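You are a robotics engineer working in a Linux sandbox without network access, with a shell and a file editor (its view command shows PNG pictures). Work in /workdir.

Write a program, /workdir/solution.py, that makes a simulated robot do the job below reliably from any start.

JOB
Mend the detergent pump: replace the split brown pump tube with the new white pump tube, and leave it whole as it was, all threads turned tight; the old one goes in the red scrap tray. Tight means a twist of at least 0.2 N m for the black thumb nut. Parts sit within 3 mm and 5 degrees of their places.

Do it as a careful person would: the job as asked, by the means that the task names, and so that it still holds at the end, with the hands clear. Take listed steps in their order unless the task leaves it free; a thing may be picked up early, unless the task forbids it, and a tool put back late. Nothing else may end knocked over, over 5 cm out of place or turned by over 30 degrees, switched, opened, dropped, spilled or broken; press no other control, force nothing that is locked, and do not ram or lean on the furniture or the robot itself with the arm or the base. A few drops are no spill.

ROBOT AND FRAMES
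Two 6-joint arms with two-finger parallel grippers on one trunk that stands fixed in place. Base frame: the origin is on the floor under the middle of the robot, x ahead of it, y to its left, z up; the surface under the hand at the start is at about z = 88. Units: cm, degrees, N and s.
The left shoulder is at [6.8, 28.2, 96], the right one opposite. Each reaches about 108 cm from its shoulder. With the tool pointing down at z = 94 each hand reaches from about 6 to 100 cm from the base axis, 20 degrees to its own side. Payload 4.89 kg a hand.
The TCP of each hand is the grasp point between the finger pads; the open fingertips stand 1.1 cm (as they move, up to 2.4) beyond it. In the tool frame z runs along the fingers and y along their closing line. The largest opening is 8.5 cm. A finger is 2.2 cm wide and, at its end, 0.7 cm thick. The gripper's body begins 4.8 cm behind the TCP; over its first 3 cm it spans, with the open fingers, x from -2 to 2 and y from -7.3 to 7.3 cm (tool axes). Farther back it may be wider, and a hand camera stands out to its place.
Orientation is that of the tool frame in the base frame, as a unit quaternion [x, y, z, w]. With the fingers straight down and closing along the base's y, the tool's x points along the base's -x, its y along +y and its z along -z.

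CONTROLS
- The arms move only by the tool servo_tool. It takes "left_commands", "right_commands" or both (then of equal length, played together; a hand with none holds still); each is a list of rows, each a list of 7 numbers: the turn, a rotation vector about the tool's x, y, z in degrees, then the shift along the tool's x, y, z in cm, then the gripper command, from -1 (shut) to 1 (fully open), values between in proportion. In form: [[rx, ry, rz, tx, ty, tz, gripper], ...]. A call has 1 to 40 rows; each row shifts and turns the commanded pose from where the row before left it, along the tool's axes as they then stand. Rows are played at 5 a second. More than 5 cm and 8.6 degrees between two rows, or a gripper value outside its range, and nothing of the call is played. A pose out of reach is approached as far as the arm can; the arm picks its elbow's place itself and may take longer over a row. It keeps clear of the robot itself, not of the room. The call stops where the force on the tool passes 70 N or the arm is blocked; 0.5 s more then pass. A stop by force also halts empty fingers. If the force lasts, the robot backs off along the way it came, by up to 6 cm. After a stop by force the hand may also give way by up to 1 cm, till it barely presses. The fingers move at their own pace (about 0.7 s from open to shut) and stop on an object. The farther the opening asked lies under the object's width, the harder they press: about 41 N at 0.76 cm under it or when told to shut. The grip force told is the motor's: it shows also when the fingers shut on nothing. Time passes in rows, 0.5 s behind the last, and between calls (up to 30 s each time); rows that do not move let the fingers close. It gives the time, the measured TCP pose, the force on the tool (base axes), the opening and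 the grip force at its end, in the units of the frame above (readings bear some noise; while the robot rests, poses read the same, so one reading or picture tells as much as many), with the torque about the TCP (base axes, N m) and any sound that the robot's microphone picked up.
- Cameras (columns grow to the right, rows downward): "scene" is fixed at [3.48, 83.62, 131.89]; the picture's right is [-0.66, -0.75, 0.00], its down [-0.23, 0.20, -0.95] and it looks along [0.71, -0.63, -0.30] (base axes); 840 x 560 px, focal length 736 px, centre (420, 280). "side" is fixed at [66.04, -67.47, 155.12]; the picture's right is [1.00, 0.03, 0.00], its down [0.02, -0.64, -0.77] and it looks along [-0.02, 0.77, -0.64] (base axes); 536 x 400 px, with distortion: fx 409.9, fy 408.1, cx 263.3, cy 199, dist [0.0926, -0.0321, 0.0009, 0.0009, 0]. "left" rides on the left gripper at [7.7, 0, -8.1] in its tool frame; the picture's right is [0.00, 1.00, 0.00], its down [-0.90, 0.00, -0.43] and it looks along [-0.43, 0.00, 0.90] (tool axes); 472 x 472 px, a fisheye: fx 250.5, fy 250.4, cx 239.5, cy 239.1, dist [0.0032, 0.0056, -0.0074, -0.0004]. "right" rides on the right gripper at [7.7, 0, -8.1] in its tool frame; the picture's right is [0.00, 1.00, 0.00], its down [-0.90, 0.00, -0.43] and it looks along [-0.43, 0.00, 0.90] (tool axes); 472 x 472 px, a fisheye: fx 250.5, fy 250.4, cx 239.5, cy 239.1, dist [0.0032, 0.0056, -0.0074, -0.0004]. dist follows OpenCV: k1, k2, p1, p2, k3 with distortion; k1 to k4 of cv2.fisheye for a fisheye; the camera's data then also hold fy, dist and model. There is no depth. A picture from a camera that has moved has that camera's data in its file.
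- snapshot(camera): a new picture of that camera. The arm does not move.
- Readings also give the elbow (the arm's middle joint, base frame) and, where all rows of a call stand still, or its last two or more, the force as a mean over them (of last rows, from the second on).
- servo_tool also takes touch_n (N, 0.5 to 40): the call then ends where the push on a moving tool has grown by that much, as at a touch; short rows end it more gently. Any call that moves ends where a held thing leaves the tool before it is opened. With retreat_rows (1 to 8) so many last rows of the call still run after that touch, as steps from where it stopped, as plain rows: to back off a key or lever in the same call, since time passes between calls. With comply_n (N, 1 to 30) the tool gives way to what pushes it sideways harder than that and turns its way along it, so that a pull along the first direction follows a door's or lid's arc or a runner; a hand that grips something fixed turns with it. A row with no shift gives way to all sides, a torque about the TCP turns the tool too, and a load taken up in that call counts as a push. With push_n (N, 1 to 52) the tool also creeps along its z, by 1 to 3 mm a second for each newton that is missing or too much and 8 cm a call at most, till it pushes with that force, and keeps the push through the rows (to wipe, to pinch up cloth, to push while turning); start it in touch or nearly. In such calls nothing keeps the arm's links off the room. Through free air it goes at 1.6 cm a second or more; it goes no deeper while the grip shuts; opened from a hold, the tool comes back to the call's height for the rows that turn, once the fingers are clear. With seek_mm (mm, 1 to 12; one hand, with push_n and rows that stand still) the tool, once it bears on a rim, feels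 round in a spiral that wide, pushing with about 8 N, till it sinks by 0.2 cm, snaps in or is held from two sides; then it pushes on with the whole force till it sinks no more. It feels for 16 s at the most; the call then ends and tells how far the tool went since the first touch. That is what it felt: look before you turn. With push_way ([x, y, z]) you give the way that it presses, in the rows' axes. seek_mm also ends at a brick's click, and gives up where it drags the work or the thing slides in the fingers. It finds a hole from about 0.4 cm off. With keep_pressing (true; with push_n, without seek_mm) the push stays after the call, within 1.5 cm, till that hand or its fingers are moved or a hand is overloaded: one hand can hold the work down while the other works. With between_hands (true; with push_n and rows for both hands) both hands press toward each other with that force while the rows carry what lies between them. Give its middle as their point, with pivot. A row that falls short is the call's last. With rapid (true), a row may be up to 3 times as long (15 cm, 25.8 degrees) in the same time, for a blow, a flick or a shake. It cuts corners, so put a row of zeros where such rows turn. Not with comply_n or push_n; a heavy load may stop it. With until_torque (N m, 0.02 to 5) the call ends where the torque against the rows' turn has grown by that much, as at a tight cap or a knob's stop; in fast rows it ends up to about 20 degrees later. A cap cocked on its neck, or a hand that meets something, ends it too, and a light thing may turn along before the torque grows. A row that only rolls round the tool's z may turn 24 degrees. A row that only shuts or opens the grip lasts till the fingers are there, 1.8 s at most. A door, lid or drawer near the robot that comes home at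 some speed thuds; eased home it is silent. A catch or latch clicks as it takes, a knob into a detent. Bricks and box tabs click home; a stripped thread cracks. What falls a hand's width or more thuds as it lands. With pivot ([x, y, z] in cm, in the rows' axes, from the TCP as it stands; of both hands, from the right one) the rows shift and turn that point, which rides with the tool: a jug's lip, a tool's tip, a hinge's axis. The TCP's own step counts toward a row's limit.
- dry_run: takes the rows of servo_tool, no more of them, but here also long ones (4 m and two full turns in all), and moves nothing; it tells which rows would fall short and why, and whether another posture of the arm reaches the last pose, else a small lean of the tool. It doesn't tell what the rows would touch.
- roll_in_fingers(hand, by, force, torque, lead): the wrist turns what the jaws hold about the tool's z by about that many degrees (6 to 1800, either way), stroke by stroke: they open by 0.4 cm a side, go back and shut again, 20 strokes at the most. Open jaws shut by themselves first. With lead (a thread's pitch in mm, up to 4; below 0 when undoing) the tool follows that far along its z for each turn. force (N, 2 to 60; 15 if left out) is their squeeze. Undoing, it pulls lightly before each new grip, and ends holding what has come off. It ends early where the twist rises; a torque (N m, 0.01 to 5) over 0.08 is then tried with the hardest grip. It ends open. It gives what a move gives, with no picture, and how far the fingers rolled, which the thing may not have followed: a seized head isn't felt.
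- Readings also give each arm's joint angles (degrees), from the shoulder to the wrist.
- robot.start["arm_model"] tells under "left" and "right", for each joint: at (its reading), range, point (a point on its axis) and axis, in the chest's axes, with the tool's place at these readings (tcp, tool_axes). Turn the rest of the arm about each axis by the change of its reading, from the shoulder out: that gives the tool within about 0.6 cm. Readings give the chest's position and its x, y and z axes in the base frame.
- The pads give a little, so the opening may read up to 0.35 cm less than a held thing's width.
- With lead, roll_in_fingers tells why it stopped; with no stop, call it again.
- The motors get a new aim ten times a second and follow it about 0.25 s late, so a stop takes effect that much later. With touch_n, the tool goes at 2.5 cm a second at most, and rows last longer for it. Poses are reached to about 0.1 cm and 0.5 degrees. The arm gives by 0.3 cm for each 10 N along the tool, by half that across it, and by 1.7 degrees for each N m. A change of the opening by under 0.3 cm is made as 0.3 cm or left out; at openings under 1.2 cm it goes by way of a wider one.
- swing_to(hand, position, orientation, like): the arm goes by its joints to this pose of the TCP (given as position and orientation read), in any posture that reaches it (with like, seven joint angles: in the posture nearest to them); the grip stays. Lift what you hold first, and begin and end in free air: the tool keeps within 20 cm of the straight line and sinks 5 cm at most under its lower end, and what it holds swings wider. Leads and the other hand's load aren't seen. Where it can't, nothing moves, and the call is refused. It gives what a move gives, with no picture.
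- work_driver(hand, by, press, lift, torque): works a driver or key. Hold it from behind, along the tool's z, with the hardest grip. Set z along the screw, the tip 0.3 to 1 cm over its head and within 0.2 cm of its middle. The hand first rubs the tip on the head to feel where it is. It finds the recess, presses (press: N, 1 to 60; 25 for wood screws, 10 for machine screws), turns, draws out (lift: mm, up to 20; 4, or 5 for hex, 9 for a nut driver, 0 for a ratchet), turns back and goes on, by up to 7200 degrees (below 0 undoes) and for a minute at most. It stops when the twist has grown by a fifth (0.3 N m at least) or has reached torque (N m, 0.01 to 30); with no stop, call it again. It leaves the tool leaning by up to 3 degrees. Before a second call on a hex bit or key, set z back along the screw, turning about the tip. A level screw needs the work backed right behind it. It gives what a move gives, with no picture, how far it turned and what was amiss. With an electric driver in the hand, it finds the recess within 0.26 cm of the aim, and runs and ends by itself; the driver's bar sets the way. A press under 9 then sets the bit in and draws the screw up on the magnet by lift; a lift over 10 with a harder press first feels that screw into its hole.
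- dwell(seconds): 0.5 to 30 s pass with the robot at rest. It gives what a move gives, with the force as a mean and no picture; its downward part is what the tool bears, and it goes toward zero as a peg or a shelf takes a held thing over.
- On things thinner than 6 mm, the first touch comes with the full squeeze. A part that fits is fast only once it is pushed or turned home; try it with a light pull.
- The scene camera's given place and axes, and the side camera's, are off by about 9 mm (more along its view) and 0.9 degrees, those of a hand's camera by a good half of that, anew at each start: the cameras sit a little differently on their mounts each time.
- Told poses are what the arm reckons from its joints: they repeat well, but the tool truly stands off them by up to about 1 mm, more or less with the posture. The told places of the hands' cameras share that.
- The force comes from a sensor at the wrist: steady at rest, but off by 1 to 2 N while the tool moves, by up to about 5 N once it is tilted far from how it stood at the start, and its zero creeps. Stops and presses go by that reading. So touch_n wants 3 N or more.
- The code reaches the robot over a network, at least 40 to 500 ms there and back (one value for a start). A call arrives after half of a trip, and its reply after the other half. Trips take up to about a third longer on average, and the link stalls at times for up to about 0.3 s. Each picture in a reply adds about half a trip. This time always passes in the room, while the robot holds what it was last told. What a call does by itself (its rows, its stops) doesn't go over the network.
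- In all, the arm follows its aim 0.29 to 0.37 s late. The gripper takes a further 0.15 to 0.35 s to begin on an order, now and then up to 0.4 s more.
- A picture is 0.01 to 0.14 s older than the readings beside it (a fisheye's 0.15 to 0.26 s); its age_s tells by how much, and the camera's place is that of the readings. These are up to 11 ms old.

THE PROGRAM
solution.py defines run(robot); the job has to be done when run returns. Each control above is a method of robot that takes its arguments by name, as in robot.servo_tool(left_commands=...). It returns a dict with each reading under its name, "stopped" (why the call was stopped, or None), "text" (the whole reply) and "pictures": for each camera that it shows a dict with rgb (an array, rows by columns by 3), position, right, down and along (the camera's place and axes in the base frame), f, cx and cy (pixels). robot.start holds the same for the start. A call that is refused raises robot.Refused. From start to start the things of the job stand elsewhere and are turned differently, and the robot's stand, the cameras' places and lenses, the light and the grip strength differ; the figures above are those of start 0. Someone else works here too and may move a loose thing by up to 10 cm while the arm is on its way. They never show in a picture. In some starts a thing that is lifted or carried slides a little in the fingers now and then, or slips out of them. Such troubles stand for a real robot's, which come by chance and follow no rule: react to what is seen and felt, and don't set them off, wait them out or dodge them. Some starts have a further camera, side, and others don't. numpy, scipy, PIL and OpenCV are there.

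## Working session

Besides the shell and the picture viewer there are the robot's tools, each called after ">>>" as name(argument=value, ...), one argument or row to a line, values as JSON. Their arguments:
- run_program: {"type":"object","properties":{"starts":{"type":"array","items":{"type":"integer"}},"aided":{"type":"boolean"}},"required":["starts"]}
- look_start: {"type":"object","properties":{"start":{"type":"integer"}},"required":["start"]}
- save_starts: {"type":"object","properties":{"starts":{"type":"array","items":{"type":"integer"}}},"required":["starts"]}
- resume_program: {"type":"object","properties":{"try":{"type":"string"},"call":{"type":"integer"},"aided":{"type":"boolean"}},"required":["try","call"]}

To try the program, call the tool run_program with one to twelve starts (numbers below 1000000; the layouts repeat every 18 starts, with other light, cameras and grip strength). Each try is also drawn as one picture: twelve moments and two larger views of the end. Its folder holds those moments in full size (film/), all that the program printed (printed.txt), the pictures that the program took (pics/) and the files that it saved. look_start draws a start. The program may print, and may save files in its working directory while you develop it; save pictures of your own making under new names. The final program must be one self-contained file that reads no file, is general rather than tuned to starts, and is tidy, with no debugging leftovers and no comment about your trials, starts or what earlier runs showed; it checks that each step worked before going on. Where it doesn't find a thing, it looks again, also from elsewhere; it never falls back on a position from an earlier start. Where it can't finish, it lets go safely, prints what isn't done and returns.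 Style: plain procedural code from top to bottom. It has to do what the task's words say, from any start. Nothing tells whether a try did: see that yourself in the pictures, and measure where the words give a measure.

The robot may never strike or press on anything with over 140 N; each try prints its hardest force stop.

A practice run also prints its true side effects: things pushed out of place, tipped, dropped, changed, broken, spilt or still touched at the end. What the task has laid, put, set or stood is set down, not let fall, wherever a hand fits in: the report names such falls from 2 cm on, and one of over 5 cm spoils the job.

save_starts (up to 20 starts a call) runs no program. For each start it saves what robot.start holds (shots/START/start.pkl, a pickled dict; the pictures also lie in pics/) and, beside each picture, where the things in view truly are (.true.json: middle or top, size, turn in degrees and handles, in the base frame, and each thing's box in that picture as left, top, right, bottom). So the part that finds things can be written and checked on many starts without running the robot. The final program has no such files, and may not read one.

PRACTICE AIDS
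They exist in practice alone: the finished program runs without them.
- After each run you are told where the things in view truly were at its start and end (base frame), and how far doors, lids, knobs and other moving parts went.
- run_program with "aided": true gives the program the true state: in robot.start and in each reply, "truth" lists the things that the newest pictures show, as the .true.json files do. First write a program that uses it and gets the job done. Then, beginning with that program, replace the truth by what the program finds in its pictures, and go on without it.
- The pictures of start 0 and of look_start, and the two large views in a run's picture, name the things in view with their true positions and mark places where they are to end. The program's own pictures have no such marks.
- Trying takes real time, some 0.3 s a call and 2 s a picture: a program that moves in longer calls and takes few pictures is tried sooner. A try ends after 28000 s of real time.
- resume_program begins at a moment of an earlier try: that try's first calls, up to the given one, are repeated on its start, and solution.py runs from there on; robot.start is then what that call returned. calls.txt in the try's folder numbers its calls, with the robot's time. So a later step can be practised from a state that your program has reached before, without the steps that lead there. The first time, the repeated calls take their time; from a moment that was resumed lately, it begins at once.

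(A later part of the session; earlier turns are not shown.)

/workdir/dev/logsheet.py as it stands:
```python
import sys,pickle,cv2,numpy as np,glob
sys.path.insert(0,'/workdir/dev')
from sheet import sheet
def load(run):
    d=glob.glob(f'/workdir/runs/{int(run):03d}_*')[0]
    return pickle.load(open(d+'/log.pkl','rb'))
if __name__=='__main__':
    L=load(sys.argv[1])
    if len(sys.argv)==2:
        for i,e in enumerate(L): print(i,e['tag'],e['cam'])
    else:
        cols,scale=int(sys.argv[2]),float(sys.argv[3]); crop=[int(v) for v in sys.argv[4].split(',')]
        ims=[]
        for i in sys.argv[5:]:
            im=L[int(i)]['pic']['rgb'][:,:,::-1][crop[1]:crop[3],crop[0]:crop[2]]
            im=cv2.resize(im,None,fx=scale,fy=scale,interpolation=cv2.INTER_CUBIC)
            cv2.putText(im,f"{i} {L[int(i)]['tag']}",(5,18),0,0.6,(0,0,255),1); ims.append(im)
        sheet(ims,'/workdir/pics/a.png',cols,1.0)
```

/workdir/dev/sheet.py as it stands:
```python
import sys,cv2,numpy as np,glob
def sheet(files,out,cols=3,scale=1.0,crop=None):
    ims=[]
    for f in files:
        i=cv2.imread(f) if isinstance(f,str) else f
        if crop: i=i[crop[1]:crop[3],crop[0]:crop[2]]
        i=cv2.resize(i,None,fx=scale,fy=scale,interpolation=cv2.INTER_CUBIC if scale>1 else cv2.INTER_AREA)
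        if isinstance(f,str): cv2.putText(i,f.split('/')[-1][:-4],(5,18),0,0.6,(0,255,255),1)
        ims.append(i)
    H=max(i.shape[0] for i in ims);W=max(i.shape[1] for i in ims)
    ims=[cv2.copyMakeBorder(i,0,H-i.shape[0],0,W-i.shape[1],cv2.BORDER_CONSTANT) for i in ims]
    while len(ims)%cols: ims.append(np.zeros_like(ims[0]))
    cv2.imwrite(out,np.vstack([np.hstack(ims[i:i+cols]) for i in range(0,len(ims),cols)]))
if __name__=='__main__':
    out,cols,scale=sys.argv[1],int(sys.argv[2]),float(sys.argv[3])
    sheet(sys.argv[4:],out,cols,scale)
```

View /workdir/pics/a.png

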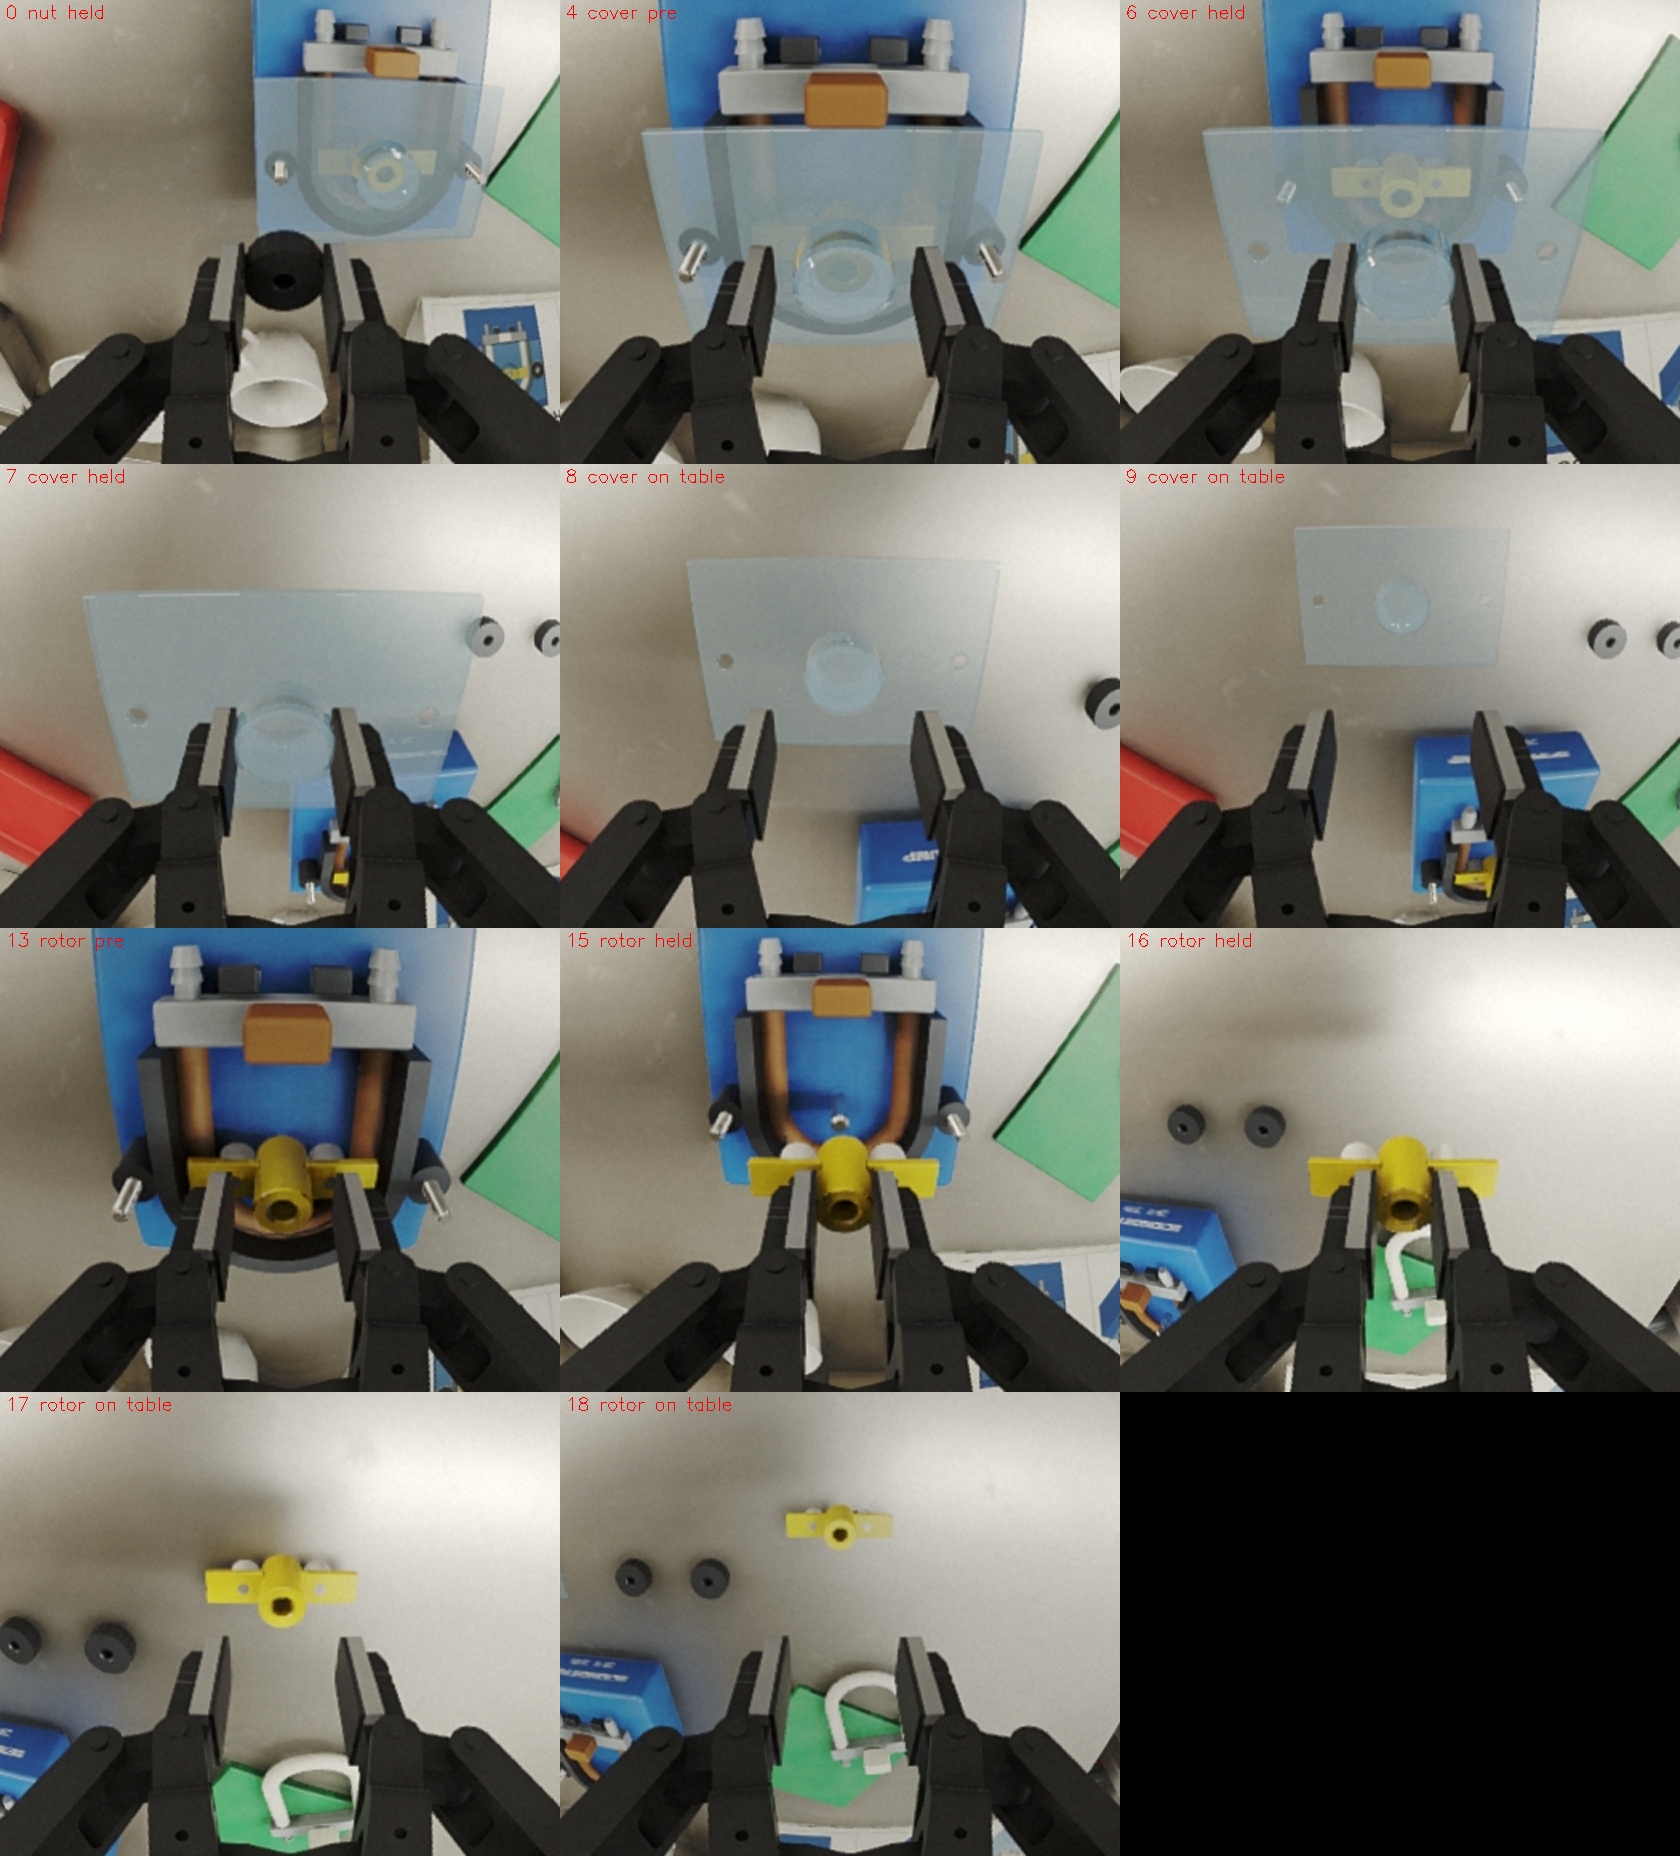

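```bash
cd /workdir; cat > dev/reach.py <<'E'
import json,pickle,numpy as np,glob
def things(s):
    th={}
    for f in glob.glob(f'/workdir/shots/{s}/pics/*.true.json'):
        for t in json.load(open(f))['things']:
            if 'centre' in t: th[(t['name'],tuple(t['centre']))]=t
    return list(th.values())
def zmax(p,side):
    r=np.hypot(p[0]-6,p[1]-42*side); r=np.sqrt(r*r-13.3**2)-10
    return 96-24.2+np.sqrt(81.68**2-r*r) if r<81.68 else 0
if __name__=='__main__':
  for s in range(18):
    T=things(s); out=f'{s:2d} '
    for n in ('black thumb nut','split brown pump tube','new white pump tube','red scrap tray'):
        for t in T:
            if t['name']==n:
                p=np.array(t['centre'][:2]); a=np.radians(t['yaw'])
                if 'tube' in n: p=p-3.0*np.array([-np.sin(a),np.cos(a)])
                out+=' | %s L%3.0f R%3.0f'%(n[:5],zmax(p,1),zmax(p,-1))
    print(out)
E
python3 dev/reach.py
python3 - <<'E'
import pickle,numpy as np,cv2
s=pickle.load(open('/workdir/shots/0/start.pkl','rb'))
m=s['arm_model']['left']; P=np.array(m['point']);A=np.array(m['axis'])
print((np.array(m['tcp'])-P[0])@A[1])
ims=[cv2.resize(cv2.imread(f'/workdir/shots/{s}/pics/000_scene.png')[:200,:500],None,fx=1.6,fy=1.6) for s in (6,1,14,17,3,9)]
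cv2.imwrite('/workdir/pics/a.png',np.vstack([np.hstack(ims[i:i+2]) for i in (0,2,4)]))
E
```

```text
 0  | black L131 R 93 | black L127 R110 | split L133 R110 | new w L136 R  0 | red s L 90 R128
 1  | black L116 R  0 | black L101 R 85 | split L115 R 98 | new w L110 R  0 | red s L  0 R127
 2  | black L115 R  0 | black L122 R  0 | split L124 R  0 | new w L129 R  0 | red s L 95 R123
 3  | black L102 R  0 | black L106 R104 | split L113 R 94 | new w L131 R  0 | red s L 89 R126
 4  | black L126 R  0 | black L126 R  0 | split L131 R  0 | new w L120 R  0 | red s L108 R121
 5  | black L137 R116 | black L131 R122 | split L136 R125 | new w L139 R  0 | red s L108 R139
 6  | black L108 R 95 | black L107 R115 | split L115 R111 | new w L125 R  0 | red s L  0 R135
 7  | black L141 R 93 | black L133 R 87 | split L138 R104 | new w L134 R  0
 8  | black L124 R  0 | black L116 R  0 | split L125 R  0 | new w L121 R  0
 9  | black L127 R113 | black L112 R104 | split L120 R116 | new w L125 R  0 | red s L  0 R127
10  | black L139 R108 | black L130 R107 | split L136 R116 | new w L135 R  0 | red s L108 R131
11  | black L125 R106 | black L130 R123 | split L132 R115 | new w L132 R  0 | red s L  0 R124
12  | black L127 R  0 | black L124 R 84 | split L130 R 82 | new w L126 R  0 | red s L  0 R118
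13  | black L122 R  0 | black L111 R  0 | split L122 R  0 | new w L129 R  0 | red s L  0 R128
14  | black L131 R108 | black L121 R111 | split L129 R117 | new w L120 R  0 | red s L 95 R127
15  | black L131 R 95 | black L124 R105 | split L131 R110 | new w L129 R  0
16  | black L116 R  0 | black L118 R105 | split L123 R 96 | new w L134 R  0 | red s L  0 R135
17  | black L130 R126 | black L119 R128 | split L127 R131 | new w L134 R  0 | red s L100 R139
-13.361984999999999
```

View /workdir/pics/a.png

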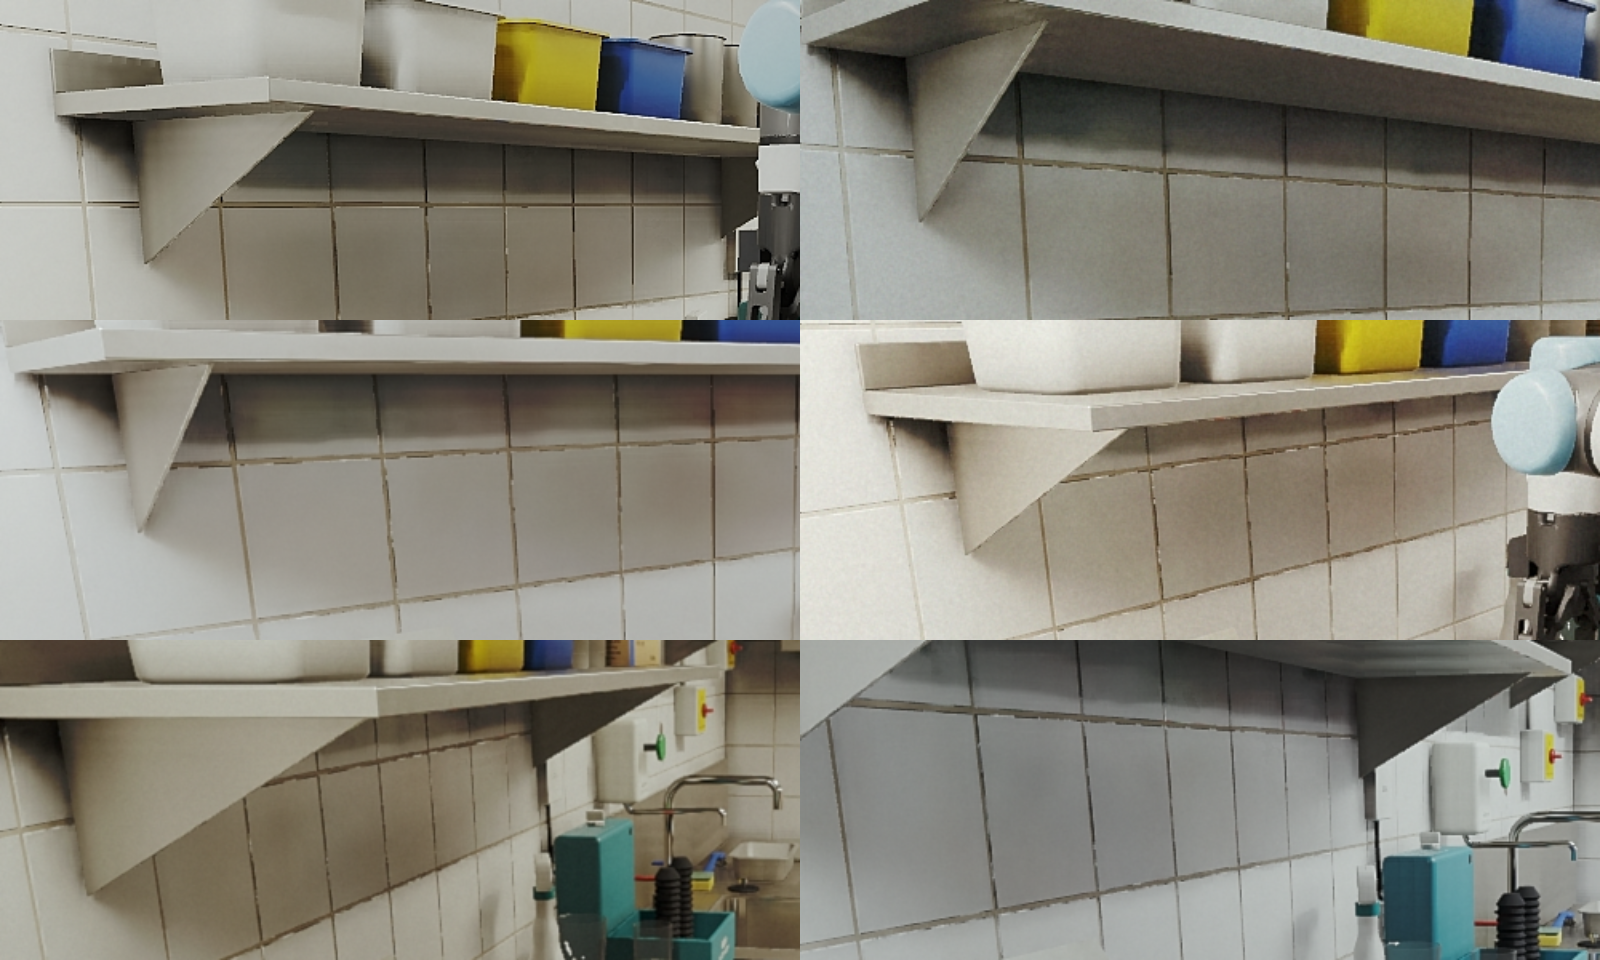

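>>> save_starts(
  starts=[18,19,20,21,22,23,24,25,26,27,28,29,30,31,32,33,34,35],
)

```text
shots/18: start.pkl, pics/000_scene.true.json, pics/000_right.true.json, pics/000_left.true.json, pics/000_side.true.json
shots/19: start.pkl, pics/000_scene.true.json, pics/000_right.true.json, pics/000_left.true.json, pics/000_side.true.json
shots/20: start.pkl, pics/000_scene.true.json, pics/000_right.true.json, pics/000_left.true.json, pics/000_side.true.json
shots/21: start.pkl, pics/000_scene.true.json, pics/000_right.true.json, pics/000_left.true.json, pics/000_side.true.json
shots/22: start.pkl, pics/000_scene.true.json, pics/000_right.true.json, pics/000_left.true.json, pics/000_side.true.json
shots/23: start.pkl, pics/000_scene.true.json, pics/000_right.true.json, pics/000_left.true.json, pics/000_side.true.json
shots/24: start.pkl, pics/000_scene.true.json, pics/000_right.true.json, pics/000_left.true.json, pics/000_side.true.json
shots/25: start.pkl, pics/000_scene.true.json, pics/000_right.true.json, pics/000_left.true.json, pics/000_side.true.json
shots/26: start.pkl, pics/000_scene.true.json, pics/000_right.true.json, pics/000_left.true.json, pics/000_side.true.json
shots/27: start.pkl, pics/000_scene.true.json, pics/000_right.true.json, pics/000_left.true.json, pics/000_side.true.json
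shots/28: start.pkl, pics/000_scene.true.json, pics/000_right.true.json, pics/000_left.true.json, pics/000_side.true.json
shots/29: start.pkl, pics/000_scene.true.json, pics/000_right.true.json, pics/000_left.true.json, pics/000_side.true.json
shots/30: start.pkl, pics/000_scene.true.json, pics/000_right.true.json, pics/000_left.true.json, pics/000_side.true.json
shots/31: start.pkl, pics/000_scene.true.json, pics/000_right.true.json, pics/000_left.true.json, pics/000_side.true.json
shots/32: start.pkl, pics/000_scene.true.json, pics/000_right.true.json, pics/000_left.true.json, pics/000_side.true.json
shots/33: start.pkl, pics/000_scene.true.json, pics/000_right.true.json, pics/000_left.true.json, pics/000_side.true.json
shots/34: start.pkl, pics/000_scene.true.json, pics/000_right.true.json, pics/000_left.true.json, pics/000_side.true.json
shots/35: start.pkl, pics/000_scene.true.json, pics/000_right.true.json, pics/000_left.true.json, pics/000_side.true.json
```

```bash
cd /workdir; python3 - <<'E'
import pickle,numpy as np,sys
sys.path.insert(0,'dev')
from reach import things
obs={6:((270,101),(5,-10)),17:((291,110),(-5,-5)),3:((378,77),(10,5))}
A=np.zeros((3,3));b=np.zeros(3)
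for s,(uv,off) in obs.items():
    p=pickle.load(open(f'shots/{s}/start.pkl','rb'))['pictures']['scene']
    d=p['along']+p['right']*(uv[0]/1.6-p['cx'])/p['f']+p['down']*(uv[1]/1.6-p['cy'])/p['f'];d/=np.linalg.norm(d)
    M=np.eye(3)-np.outer(d,d);A+=M;b+=M@(p['position']-[*off,0])
print('shelf corner in start-0 frame',np.linalg.solve(A,b))
for s in range(18):
    for k in (s,s+18):
        st=pickle.load(open(f'shots/{k}/start.pkl','rb'))
        print(k,list(st['pictures'])[3:],[(t['name'][:3],t['centre'][:2],t['yaw']) for t in sorted(things(k),key=lambda t:t['name']) if t['name'] in('detergent pump','new white pump tube','red scrap tray')],st['pictures']['scene']['position'],st['pictures']['left']['f'],st['pictures']['left']['cx'])
    if s==3: break
E
```

```text
shelf corner in start-0 frame [ 80.195213    60.82047944 140.00364128]
0 ['side'] [('det', [68.1, 15.8], -89.0), ('new', [64.7, 39.8], 101.0), ('red', [72.9, -19.1], -120.0)] [  3.48  83.62 131.89] 250.5 239.5
18 ['side'] [('det', [68.1, 15.8], -89.0), ('new', [64.7, 39.8], 101.0), ('red', [72.9, -19.1], -120.0)] [  3.35 -53.24 131.3 ] 250.5 239.5
1 ['side'] [('det', [80.9, 8.7], -69.0), ('new', [85.7, 32.2], 101.0), ('red', [75.7, -26.8], -116.0)] [ 15.02  92.74 124.11] 250.5 239.5
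19 ['side'] [('det', [80.9, 8.7], -69.0), ('new', [85.7, 32.2], 101.0), ('red', [75.7, -26.8], -116.0)] [ 18.53  92.24 130.85] 250.5 239.5
2 ['side'] [('det', [79.6, 23.2], -132.0), ('new', [77.4, 46.1], -47.0), ('red', [75.6, -13.9], -106.0)] [ 65.67 113.4  136.5 ] 250.5 239.5
20 ['side'] [('det', [79.6, 23.2], -132.0), ('new', [77.4, 46.1], -47.0)] [ 49.73 146.93 149.49] 250.5 239.5
3 ['side'] [('det', [82.0, 6.6], -126.0), ('new', [74.5, 54.6], -33.0), ('red', [73.9, -18.3], -82.0)] [ 54.16 142.24 144.  ] 250.5 239.5
21 ['side'] [('det', [82.0, 6.6], -126.0), ('new', [74.5, 54.6], -33.0), ('red', [73.9, -18.3], -82.0)] [ 42.85 102.89 140.62] 250.5 239.5
```

```bash
cd /workdir; python3 - <<'E'
import sys; sys.path.insert(0,'dev')
from logsheet import load
import numpy as np
from scipy.spatial.transform import Rotation as Rot
np.set_printoptions(precision=2,suppress=True)
Ct=Rot.from_matrix(np.array([[0,-0.9026,-0.4305],[1,0,0],[0,-0.4305,0.9026]]))
for e in load(2)[:8]+load(6)[:22]:
    p=e['pic'];r=e['reading']
    R=Rot.from_quat(r['left_orientation']);t=np.array(r['left_position'])
    C=Rot.from_matrix(np.stack([p['right'],p['down'],p['along']],1))
    Rc=C*Ct.inv()
    print(e['tag'][:12].ljust(12),R.inv().apply(p['position']-t),np.degrees((R.inv()*Rc).as_rotvec()),' by cam axes',Rc.inv().apply(p['position']-t),'lean',np.degrees(Rc.apply([0,0,1])[:2]),np.degrees(R.apply([0,0,1])[:2]),p['age_s'])
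E
```

```text
a            [ 7.74 -0.02 -8.17] [ 0.13  0.01 -0.08]  by cam axes [ 7.74 -0.03 -8.17] lean [-0.13  0.21] [-0.11  0.34] 0.179
             [ 7.7  -0.07 -8.15] [0.03 0.07 0.05]  by cam axes [ 7.71 -0.08 -8.15] lean [ 0.04 -0.38] [ 0.12 -0.34] 0.185
             [ 7.83 -0.05 -8.19] [-0.    0.07 -0.06]  by cam axes [ 7.84 -0.05 -8.18] lean [-24.24   0.05] [-24.18   0.05] 0.164
             [ 7.83  0.07 -8.19] [-0.01 -0.05  0.  ]  by cam axes [ 7.82  0.08 -8.2 ] lean [-0.09  0.13] [-0.08  0.08] 0.175
             [ 7.63  0.07 -8.21] [ 0.03 -0.05 -0.04]  by cam axes [ 7.63  0.07 -8.21] lean [-0.06 -0.07] [-0.02 -0.11] 0.162
             [ 7.77 -0.04 -8.22] [-0.08 -0.01 -0.04]  by cam axes [ 7.77 -0.02 -8.22] lean [14.55 -0.15] [14.54 -0.23] 0.169
             [ 7.74 -0.06 -8.23] [-0.06  0.09  0.06]  by cam axes [ 7.75 -0.06 -8.21] lean [0.25 0.06] [0.34 0.  ] 0.186
             [ 7.75 -0.09 -8.17] [-0.04 -0.01 -0.07]  by cam axes [ 7.75 -0.07 -8.17] lean [0.13 0.04] [ 0.11 -0.  ] 0.182
nut held     [ 7.76 -0.07 -8.24] [-0.06  0.01 -0.03]  by cam axes [ 7.76 -0.05 -8.24] lean [0.22 0.29] [0.23 0.23] 0.171
cover        [ 7.74 -0.02 -8.24] [ 0.03  0.15 -0.03]  by cam axes [ 7.77 -0.02 -8.22] lean [-0.04  0.2 ] [0.11 0.23] 0.178
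cover        [ 7.74 -0.03 -8.22] [-0.06  0.07  0.01]  by cam axes [ 7.75 -0.02 -8.21] lean [14.59 -0.18] [14.66 -0.24] 0.182
cover        [ 7.74  0.06 -8.23] [-0.01  0.1   0.01]  by cam axes [ 7.75  0.06 -8.21] lean [-0.01  0.55] [-0.01  0.65] 0.169
cover pre    [ 7.76 -0.05 -8.2 ] [ 0.02 -0.05 -0.05]  by cam axes [ 7.75 -0.04 -8.21] lean [-0.41  0.1 ] [-0.46  0.11] 0.18
cover grippe [ 7.77 -0.05 -8.2 ] [ 0.04 -0.05 -0.03]  by cam axes [ 7.76 -0.05 -8.21] lean [-0.41  0.07] [-0.46  0.11] 0.157
cover held   [ 7.76 -0.06 -8.19] [-0.01 -0.03 -0.05]  by cam axes [ 7.75 -0.05 -8.19] lean [-0.43  0.12] [-0.46  0.11] 0.182
cover held   [ 7.77 -0.04 -8.22] [ 0.06  0.1  -0.05]  by cam axes [ 7.78 -0.04 -8.21] lean [0.13 0.17] [0.23 0.23] 0.179
cover on tab [ 7.79 -0.07 -8.22] [-0.11  0.   -0.01]  by cam axes [ 7.79 -0.05 -8.22] lean [-0.11 -0.35] [-0.11 -0.46] 0.179
cover on tab [ 7.77 -0.07 -8.24] [-0.11  0.04 -0.02]  by cam axes [ 7.77 -0.05 -8.24] lean [-0.15 -0.35] [-0.11 -0.46] 0.183
rotor        [ 7.8  -0.02 -8.14] [ 0.02 -0.03 -0.02]  by cam axes [ 7.79 -0.02 -8.15] lean [-0.09  0.32] [-0.12  0.34] 0.157
rotor        [ 7.77 -0.1  -8.27] [-0.09  0.02 -0.09]  by cam axes [ 7.77 -0.07 -8.27] lean [14.97  0.34] [15.    0.25] 0.184
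rotor        [ 7.73  0.13 -8.1 ] [-0.09 -0.1   0.06]  by cam axes [ 7.72  0.14 -8.11] lean [-0.09 -0.06] [ 0.   -0.16] 0.172
rotor pre    [ 7.76 -0.03 -8.19] [0.03 0.08 0.01]  by cam axes [ 7.77 -0.04 -8.18] lean [0.04 0.08] [0.11 0.12] 0.16
rotor grippe [ 7.75 -0.02 -8.2 ] [0.04 0.07 0.01]  by cam axes [ 7.76 -0.03 -8.19] lean [0.04 0.08] [0.11 0.12] 0.176
rotor held   [ 7.77 -0.04 -8.22] [0.06 0.07 0.01]  by cam axes [ 7.78 -0.05 -8.21] lean [0.04 0.06] [0.11 0.12] 0.166
rotor held   [ 7.74 -0.09 -8.24] [-0.08  0.05 -0.07]  by cam axes [ 7.75 -0.07 -8.23] lean [-0.05  0.08] [0. 0.] 0.184
rotor on tab [ 7.75 -0.05 -8.2 ] [ 0.03 -0.02 -0.06]  by cam axes [ 7.75 -0.04 -8.2 ] lean [0.02 0.09] [0.   0.11] 0.185
rotor on tab [ 7.73 -0.01 -8.22] [ 0.04  0.11 -0.06]  by cam axes [ 7.75 -0.01 -8.2 ] lean [0.01 0.08] [0.11 0.11] 0.166
old tube     [ 7.75 -0.07 -8.17] [-0.03 -0.05  0.01]  by cam axes [ 7.74 -0.07 -8.18] lean [-0.29 -0.2 ] [-0.34 -0.23] 0.175
old tube     [ 7.73 -0.07 -8.22] [ 0.02  0.11 -0.05]  by cam axes [ 7.74 -0.07 -8.21] lean [15.    0.55] [15.1   0.58] 0.163
old tube     [ 7.76  0.04 -8.18] [ 0.01 -0.06 -0.  ]  by cam axes [ 7.75  0.03 -8.18] lean [-0.06 -0.35] [-0.08 -0.41] 0.184
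```

```bash
cd /workdir; cat > dev/vis0.py <<'E'
import numpy as np, cv2
from scipy.spatial.transform import Rotation as Rot
from scipy.optimize import least_squares
MOUNT=np.eye(4); MOUNT[:3,:3]=Rot.from_matrix([[0,-0.9026,-0.4305],[1,0,0],[0,-0.4305,0.9026]]).as_matrix(); MOUNT[:3,3]=[7.7,0,-8.1]
def frame(p=(0,0,0),rv=(0,0,0)):
    T=np.eye(4); T[:3,:3]=Rot.from_rotvec(rv,degrees=True).as_matrix(); T[:3,3]=p; return T
def ap(T,P): return P@T[:3,:3].T+T[:3,3]
inv=np.linalg.inv
def cam_told(pic):
    T=np.eye(4); T[:3,:3]=Rot.from_matrix(np.stack([pic['right'],pic['down'],pic['along']],1)).as_matrix(); T[:3,3]=pic['position']; return T
def project(pic,P):
    r=np.hypot(P[...,0],P[...,1])+1e-9; th=np.arctan2(r,P[...,2]); k=pic['dist']; t2=th*th
    d=th*(1+t2*(k[0]+t2*(k[1]+t2*(k[2]+t2*k[3]))))/r
    return np.stack([pic['cx']+pic['f']*d*P[...,0],pic['cy']+pic['fy']*d*P[...,1]],-1)
def seg(a,b,n,r=0.):
    a,b=np.array(a,float),np.array(b,float); t=(np.arange(n)+.5)/n
    P=a+t[:,None]*(b-a); D=np.tile((b-a)/np.linalg.norm(b-a),(n,1))
    e=np.c_[P,D,np.full(n,r)]
    return e if r==0 else np.r_[e,e*[1,1,1,1,1,1,-1]]
def arc(x,y,z,R,n,a0=0,a1=360,r=0.):
    a=np.radians(a0+(a1-a0)*(np.arange(n)+.5)/n)
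    e=np.c_[x+R*np.cos(a),y+R*np.sin(a),np.full(n,z),-np.sin(a),np.cos(a),0*a,np.full(n,r)]
    return e if r==0 else np.r_[e,e*[1,1,1,1,1,1,-1]]
def box(lo,hi,n,r=0.):
    lo,hi=np.array(lo,float)+r,np.array(hi,float)-r; E=[]
    for ax in range(3):
        for i in (0,1):
            for j in (0,1):
                a=lo.copy(); a[(ax+1)%3]=(lo,hi)[i][(ax+1)%3]; a[(ax+2)%3]=(lo,hi)[j][(ax+2)%3]; b=a.copy(); b[ax]=hi[ax]
                if n[ax]: E.append(seg(a,b,n[ax],r))
    def sdf(P):
        q=np.abs(P-(lo+hi)/2)-(hi-lo)/2
        return np.linalg.norm(np.maximum(q,0),axis=-1)+np.minimum(q.max(-1),0)-r
    return np.concatenate(E),sdf
def post(x,y,R,z0,z1,n,m):
    E=[arc(x,y,z0,R,n),arc(x,y,z1,R,n)] if n else []
    if m: E.append(seg((x,y,z0),(x,y,z1),m,R))
    return np.concatenate(E),lambda P:np.maximum(np.hypot(P[...,0]-x,P[...,1]-y)-R,np.abs(P[...,2]-(z0+z1)/2)-(z1-z0)/2)
def urad(P): return np.hypot(P[...,0],np.maximum(P[...,1],0))
def uline(R,y0,z,r=0.):
    return np.r_[arc(0,0,z,R,24,0,180,r),seg((R,y0,z),(R,0,z),8,r),seg((-R,y0,z),(-R,0,z),8,r)]
def wall(Ri,Ro,y0,z0,z1):
    E=[uline(R,y0,z) for R in (Ri,Ro) for z in (z0,z1)]+[seg((s*Ri,y0,z1),(s*Ro,y0,z1),2) for s in(-1,1)]
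    return np.concatenate(E),lambda P:np.maximum.reduce([np.abs(urad(P)-(Ri+Ro)/2)-(Ro-Ri)/2,y0-P[...,1],np.abs(P[...,2]-(z0+z1)/2)-(z1-z0)/2])
def hose(R,y0,z,r):
    return uline(R,y0,z,r),lambda P:np.maximum(np.hypot(urad(P)-R,P[...,2]-z)-r,y0-P[...,1])
def barb(x,y0,y1,z,r):
    return np.r_[seg((x,y0,z),(x,y1,z),3,r)],lambda P:np.maximum(np.hypot(P[...,0]-x,P[...,2]-z)-r,np.abs(P[...,1]-(y0+y1)/2)-(y1-y0)/2)
def shape(prims,clear=False):
    return dict(edges=np.concatenate([p[0] for p in prims]),solids=[p[1] for p in prims],clear=clear)
def outline(E,C):
    "C: camera pose in part frame -> points, second points"
    P,D,r=E[:,:3],E[:,3:6],E[:,6:]
    v=P-C[:3,3]; n=np.cross(D,v); d=np.linalg.norm(n,axis=1,keepdims=True)+1e-9; n/=d
    s=np.clip(r/d,-.9,.9)
    return P+r*(n*np.sqrt(1-s*s)-s*np.cross(n,D))
def hidden(P,eye,solids,steps=np.r_[0.,0.08,0.16,np.arange(.3,9,.2)]):
    d=eye-P; d/=np.linalg.norm(d,axis=1,keepdims=True)
    Q=P[:,None]+d[:,None]*steps[:,None]; h=np.zeros(len(P),bool)
    for s in solids: h|=(s(Q)<-0.015).any(1)
    return h
def gripper(w):
    def sdf(P):
        x,y,z=np.abs(P[...,0]),np.abs(P[...,1]),P[...,2]
        tip=2.3-5.7*(1-np.sqrt(1-((w/2-.62)/5.7)**2))
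        f=np.maximum.reduce([x-1.35,w/2-.2-y,y-w/2-1.7,z-tip-.25])
        l=np.maximum.reduce([x-2.1,w/2-.3-y,y-7.6,z-tip+3.4])
        return np.minimum.reduce([f,l,np.maximum(x-3,z+4.5)])
    return sdf
def measure(img,uv,nrm,reach,thr=3.0):
    s=np.arange(-reach-1.5,reach+1.6,0.5); tan=nrm[:,::-1]*[1,-1]
    prof=0
    for t in (-1.2,0,1.2):
        q=(uv[:,None]+nrm[:,None]*s[:,None]+t*tan[:,None]).astype(np.float32)
        prof=prof+cv2.remap(img,q[...,0],q[...,1],cv2.INTER_LINEAR)/3
    g=np.linalg.norm(prof[:,2:]-prof[:,:-2],axis=-1)/np.sqrt(3)
    g=(g[:,2:]+2*g[:,1:-1]+g[:,:-2])/4; s=s[2:-2]
    a,b,c=g[:,:-2],g[:,1:-1],g[:,2:]
    at=s[1:-1]+0.25*(a-c)/np.minimum(a-2*b+c,-1e-6)
    sc=np.where((b>=a)&(b>c)&(b>thr),np.sqrt(b)*np.exp(-.5*(s[1:-1]/(reach*.6))**2),0)
    i=sc.argmax(1);k=np.arange(len(uv))
    return np.where(sc[k,i]>0,at[k,i],np.nan),b[k,i]
def draw(pic,uv,res=None,nrm=None,sc=4,box=None):
    im=cv2.resize(pic['rgb'][:,:,::-1],None,fx=sc,fy=sc,interpolation=cv2.INTER_CUBIC)
    for i,p in enumerate(uv):
        col=(0,0,255) if res is None or not abs(res[i])<1 else (0,255,0)
        q=(p+.5)*sc-.5
        if nrm is None: cv2.circle(im,tuple(int(round(v*16)) for v in q),16,col,-1,cv2.LINE_AA,4)
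        else:
            t=nrm[i,::-1]*[1,-1]*sc*0.7
            cv2.line(im,tuple(int(round(v*16)) for v in q-t),tuple(int(round(v*16)) for v in q+t),col,1,cv2.LINE_AA,4)
    if box is None:
        c=(uv.max(0)+uv.min(0))/2;h=(uv.max(0)-uv.min(0)).max()/2+8; box=np.clip([c[0]-h,c[1]-h,c[0]+h,c[1]+h],0,472).astype(int)
    return im[box[1]*sc:box[3]*sc,box[0]*sc:box[2]*sc]
E
cat > dev/bundle.py <<'E'
import sys,pickle,json; sys.path.insert(0,'/workdir/dev')
from vis0 import *
from logsheet import load
from sheet import sheet
np.set_printoptions(precision=3,suppress=True,linewidth=200)
D0=dict(bx=6.6,by0=-10.,by1=5.6,bz0=0.3,br=0.3,Ri=3.7,Ro=4.4,wy=-3.8,wz=7.2,px=5.2,pr=0.75,sr=0.28,lx0=1.0,lx1=2.1,ly0=-5.9,ly1=-5.15,lz=6.0,hr=0.3,hz=7.7,
  tR=3.0,tr=0.5,tz=0.6,gx=4.0,gy0=-5.0,gy1=-3.8,gz=1.3,ax=1.15,ay0=-5.0,ay1=-3.8,az=3.4,ar=0.1,bar=0.42,
  nR=1.35,nz0=0.35,nh=0.3,cx=6.4,cy0=-4.6,cy1=4.6,cz=0.4,kR=1.6,chr=0.35,uR=0.95,uh=0.42,mx=3.3,my=0.7,mz0=1.3,mz1=1.7,oR=0.6,ox=1.65)
def shapes(d):
    globals().update(d)
    S={}
    S['pump']=shape([box((-bx,by0,bz0),(bx,by1,5.2),(24,28,4),br),wall(Ri,Ro,wy,5.2,wz),post(0,0,hr,5.2,hz,0,4)]+
        [p for s in(-1,1) for p in (post(s*px,0,pr,5.2,wz,12,4),post(s*px,0,sr,wz,9.0,0,4),box((min(s*lx0,s*lx1),ly0,5.2),(max(s*lx0,s*lx1),ly1,lz),(3,2,0)))])
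    S['tube']=shape([hose(tR,gy1,tz,tr),box((-gx,gy0,0),(gx,gy1,gz),(16,3,2)),box((-ax,ay0,gz-.2),(ax,ay1,az),(5,3,4),ar)]+[barb(s*tR,-6.1,gy0,tz,bar) for s in(-1,1)])
    S['nut']=shape([post(0,0,nR,nz0,1.5,28,3),(arc(0,0,1.5,nh,8),lambda P:P[...,0]*0+1)])
    S['cover']=shape([(np.r_[seg((-cx,cy0,cz),(cx,cy0,cz),24),seg((-cx,cy1,cz),(cx,cy1,cz),24),seg((-cx,cy0,cz),(-cx,cy1,cz),18),seg((cx,cy0,cz),(cx,cy1,cz),18),arc(0,0,2.2,kR,20),arc(px,0,cz,chr,8),arc(-px,0,cz,chr,8)],lambda P:P[...,0]*0+1)])
    S['rotor']=shape([post(0,0,uR,0,3.2,20,5),(arc(0,0,3.2,uh,10),lambda P:P[...,0]*0+1),box((-mx,-my,mz0),(mx,my,mz1),(16,4,0))]+[post(s*ox,0,oR,0,mz0,10,2) for s in(-1,1)])
    return S
# observations: (entry, [(shape, pose key)])
L2,L6=load(2),load(6)
P={'pumpA':[70.3,15.8,-89],'pumpB':[70.3,15.86,-89],'tubeA':[70.3,15.8,-89],'tubeB':[70.3,15.86,-89],'tubeC':[70.3,15.86,-89],'new':[63.42,39.55,101],'nutA':[70.2,21.0,0],'nutB':[70.4,10.6,0],'coverA':[70.3,15.8,-89],'coverB':[70.3,15.86,-89],'coverT':[50,7.9,-89],'rotorB':[70.3,15.86,-89],'rotorT':[48,37,-90],'nutC':[52.1,28,0],'nutD':[52.1,22,0]}
Z={'pump':88,'tube':93.2,'new':88.8,'nutA':95.6,'nutB':95.6,'nutC':88,'nutD':88,'coverA':95.2,'coverB':95.2,'coverT':88,'rotorB':93.2,'rotorT':88}
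def kind(k): return 'tube' if k=='new' else k[:-1]
V=[(L2[i],['pumpA','tubeA','nutA','nutB','coverA']) for i in (0,1,2,3,4,5)]+[(L2[i],['new']) for i in (6,7,8,9,10)]
V+=[(L6[i],['pumpB','tubeB','coverB']) for i in (1,2,3,4)]+[(L6[i],['pumpB','tubeB','rotorB']) for i in (10,11,12,13)]+[(L6[i],['pumpB','tubeC']) for i in (19,20,21)]
V+=[(L6[8],['coverT']),(L6[9],['coverT','nutC','nutD']),(L6[17],['rotorT','nutC']),(L6[18],['rotorT','nutC','nutD'])]
keys=list(P); dk=list(D0)
x=np.r_[np.zeros(6),np.concatenate([P[k] for k in keys]),[D0[k] for k in dk],np.zeros(6*len(V))]
x0=x.copy(); nP=6+3*len(keys); nD=nP+len(dk)
try: x[:nD]=np.load('/workdir/dev/bundle.npy')[:nD]
except Exception: pass
def unpack(x):
    poses={k:frame((x[6+3*i],x[7+3*i],Z.get(k,Z.get(kind(k)))),(0,0,x[8+3*i])) for i,k in enumerate(keys)}
    return frame(x[:3],x[3:6]),poses,shapes(dict(zip(dk,x[nP:nD])))
def cam(e,K,j,x): return cam_told(e['pic'])@K@frame(x[nD+6*j:nD+6*j+3],x[nD+6*j+3:nD+6*j+6])
def collect(x,reach,pics=None):
    K,poses,S=unpack(x); O=[]
    for j,(e,ks) in enumerate(V):
        pic=e['pic']; img=pic['rgb'].astype(np.float32); C=cam(e,K,j,x); U=[]
        for k in ks:
            Cl=inv(poses[k])@C; E=S[kind(k)]['edges']; Pp=outline(E,Cl); W=ap(poses[k],Pp)
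            hid=np.zeros(len(E),bool)
            for k2 in ks: hid|=hidden(ap(inv(poses[k2]),W),ap(inv(poses[k2]),C[:3,3]),S[kind(k2)]['solids'])
            Tl=C@inv(K)@inv(MOUNT)
            hid|=hidden(ap(inv(Tl),W),ap(inv(Tl),C[:3,3]),[gripper(e['reading']['left_opening'])],np.arange(0,35,.3))
            uv=project(pic,ap(inv(Cl),Pp)); t=project(pic,ap(inv(Cl),Pp+.05*E[:,3:6]))-uv; ln=np.linalg.norm(t,axis=1); n=t[:,::-1]*[1,-1]/ln[:,None]
            ok=~hid&(np.abs(uv-236).max(1)<228)&(np.linalg.norm(uv-240,axis=1)<250)&(ln>0.15)
            d,g=measure(img,uv[ok],n[ok],reach); U.append((uv[ok],d,n[ok]))
            f=np.isfinite(d); idx=np.flatnonzero(ok)[f]
            O.append((j,k,idx,uv[idx]+n[idx]*d[f,None],n[idx]))
        if pics is not None: pics.append(cv2.resize(draw(pic,*[np.concatenate(u) for u in zip(*U)]),(800,800),interpolation=cv2.INTER_AREA))
    return O
def resid(x,O,c):
    K,poses,S=unpack(x); R=[]
    for j,k,idx,q,n in O:
        Cl=inv(poses[k])@cam(V[j][0],K,j,x)
        R.append(((project(V[j][0]['pic'],ap(inv(Cl),outline(S[kind(k)]['edges'][idx],Cl)))-q)*n).sum(1))
    return R
def step(x,O,c,free):
    r=np.concatenate(resid(x,O,c)); w=1/(1+(r/c)**2)
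    J=np.zeros((len(r),len(x)))
    for i in free:
        y=x.copy();y[i]+=1e-4
        if i<nD: J[:,i]=(np.concatenate(resid(y,O,c))-r)/1e-4
    if free[-1]>=nD:
        view=np.concatenate([np.full(len(o[2]),o[0]) for o in O])
        for a in range(6):
            y=x.copy();y[nD+a::6]+=1e-4; dj=(np.concatenate(resid(y,O,c))-r)/1e-4
            J[np.arange(len(r)),nD+a+6*view]=dj
    sig=np.r_[[.5]*3,[.6]*3,[.3,.3,2]*len(keys),[.2]*len(dk),([.03]*3+[.08]*3)*len(V)]
    J=J[:,free]; H=J.T@(J*w[:,None])+np.diag(1/sig[free]**2); g=J.T@(w*r)+((x-x0)/sig**2)[free]
    y=x.copy(); y[free]-=np.linalg.solve(H,g); print('rms',np.sqrt((w*r*r).sum()/w.sum()),'in',(abs(r)<1).mean(),y[:6]); return y
if __name__=='__main__':
    if 'fresh' in sys.argv:
        x=x0.copy()
        for reach in (14,12,10,8,6,6,5,4): x=step(x,collect(x,reach),reach/3,list(range(6)))
        for reach in (5,4,4): x=step(x,collect(x,reach),reach/3,list(range(nP)))
    for reach in (4,4,3,3,2.5,2,2,2): x=step(x,collect(x,reach),reach/3,list(range(len(x))))
    np.save('/workdir/dev/bundle.npy',x)
    print({k:x[6+3*i:9+3*i].round(2).tolist() for i,k in enumerate(keys)}); print({k:round(float(v),2) for k,v in zip(dk,x[nP:nD])}); print(x[nD:].reshape(-1,6).std(0))
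    pics=[];collect(x,2,pics); pickle.dump(pics,open('/workdir/dev/bundle.pkl','wb'))
    sheet([pics[i] for i in (1,8,15,20)],'/workdir/pics/a.png',2)
E
time python3 dev/bundle.py fresh
```

```text
rms 4.296713725556771 in 0.1023758539818497 [ 0.004  0.176 -0.031  0.789 -0.354 -0.303]
rms 3.5246013223894748 in 0.12329615861214374 [-0.032  0.285 -0.071  1.321 -0.533 -0.603]
rms 2.779508879637208 in 0.1980061512355499 [-0.091  0.31  -0.143  1.552 -0.572 -0.812]
rms 2.1390486257510473 in 0.2692096897950236 [-0.143  0.281 -0.226  1.584 -0.568 -0.852]
rms 1.599735411643789 in 0.35733119339676717 [-0.177  0.241 -0.289  1.55  -0.56  -0.775]
rms 1.5403191498126256 in 0.38101193860147814 [-0.202  0.189 -0.345  1.476 -0.549 -0.672]
rms 1.317754716665253 in 0.4190788702683699 [-0.215  0.128 -0.384  1.359 -0.545 -0.585]
rms 1.1156233929900257 in 0.46200681928884557 [-0.223  0.074 -0.411  1.243 -0.536 -0.522]
rms 1.2793660481467213 in 0.4405659283312072 [-0.248 -0.019 -0.455  1.063 -0.516 -0.53 ]
rms 1.053260665452034 in 0.5067017711823839 [-0.269 -0.111 -0.493  0.872 -0.479 -0.531]
rms 1.0132805684599542 in 0.5432977461447213 [-0.278 -0.206 -0.533  0.685 -0.459 -0.529]
rms 0.9799426680109953 in 0.565920543771241 [-0.263 -0.304 -0.514  0.47  -0.52  -0.551]
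rms 0.7966232131933252 in 0.6898040130657956 [-0.289 -0.389 -0.503  0.279 -0.489 -0.575]
rms 0.5919911711962167 in 0.7718916303821964 [-0.307 -0.442 -0.484  0.154 -0.469 -0.587]
rms 0.557817107065001 in 0.8018072289156627 [-0.325 -0.482 -0.478  0.07  -0.445 -0.6  ]
rms 0.47478015209294827 in 0.8432644071944206 [-0.339 -0.507 -0.474  0.024 -0.416 -0.603]
rms 0.4051502980063864 in 0.8705574261129817 [-0.346 -0.52  -0.464  0.006 -0.397 -0.596]
rms 0.3954787833473299 in 0.8790947736934234 [-0.353 -0.525 -0.457  0.002 -0.377 -0.588]
rms 0.3896405979298721 in 0.8852315394242803 [-0.361 -0.527 -0.453  0.001 -0.357 -0.584]
{'pumpA': [70.19, 15.73, -88.93], 'pumpB': [70.16, 15.76, -88.9], 'tubeA': [70.2, 15.75, -89.02], 'tubeB': [70.16, 15.76, -88.92], 'tubeC': [70.17, 15.75, -88.96], 'new': [63.25, 39.44, 100.5], 'nutA': [70.1, 20.92, 0.0], 'nutB': [70.29, 10.56, 0.0], 'coverA': [70.08, 15.74, -89.05], 'coverB': [70.09, 15.78, -88.85], 'coverT': [49.74, 7.85, -89.25], 'rotorB': [70.18, 15.76, -88.94], 'rotorT': [47.87, 36.92, -89.82], 'nutC': [51.98, 28.0, 0.0], 'nutD': [51.99, 21.93, -0.0]}
{'bx': 6.49, 'by0': -9.86, 'by1': 5.49, 'bz0': 0.21, 'br': 0.27, 'Ri': 3.63, 'Ro': 4.37, 'wy': -3.74, 'wz': 7.26, 'px': 5.17, 'pr': 0.82, 'sr': 0.28, 'lx0': 1.14, 'lx1': 2.26, 'ly0': -5.87, 'ly1': -5.09, 'lz': 6.06, 'hr': 0.37, 'hz': 7.7, 'tR': 2.98, 'tr': 0.54, 'tz': 0.64, 'gx': 4.03, 'gy0': -4.88, 'gy1': -3.94, 'gz': 1.08, 'ax': 1.17, 'ay0': -4.89, 'ay1': -3.86, 'az': 3.4, 'ar': 0.07, 'bar': 0.35, 'nR': 1.31, 'nz0': 0.46, 'nh': 0.21, 'cx': 6.4, 'cy0': -4.51, 'cy1': 4.72, 'cz': 0.36, 'kR': 1.54, 'chr': 0.27, 'uR': 0.94, 'uh': 0.42, 'mx': 3.29, 'my': 0.76, 'mz0': 1.38, 'mz1': 1.61, 'oR': 0.63, 'ox': 1.68}
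[0.019 0.01  0.021 0.039 0.044 0.015]
real	0m31.170s
user	0m32.145s
sys	0m0.363s
```

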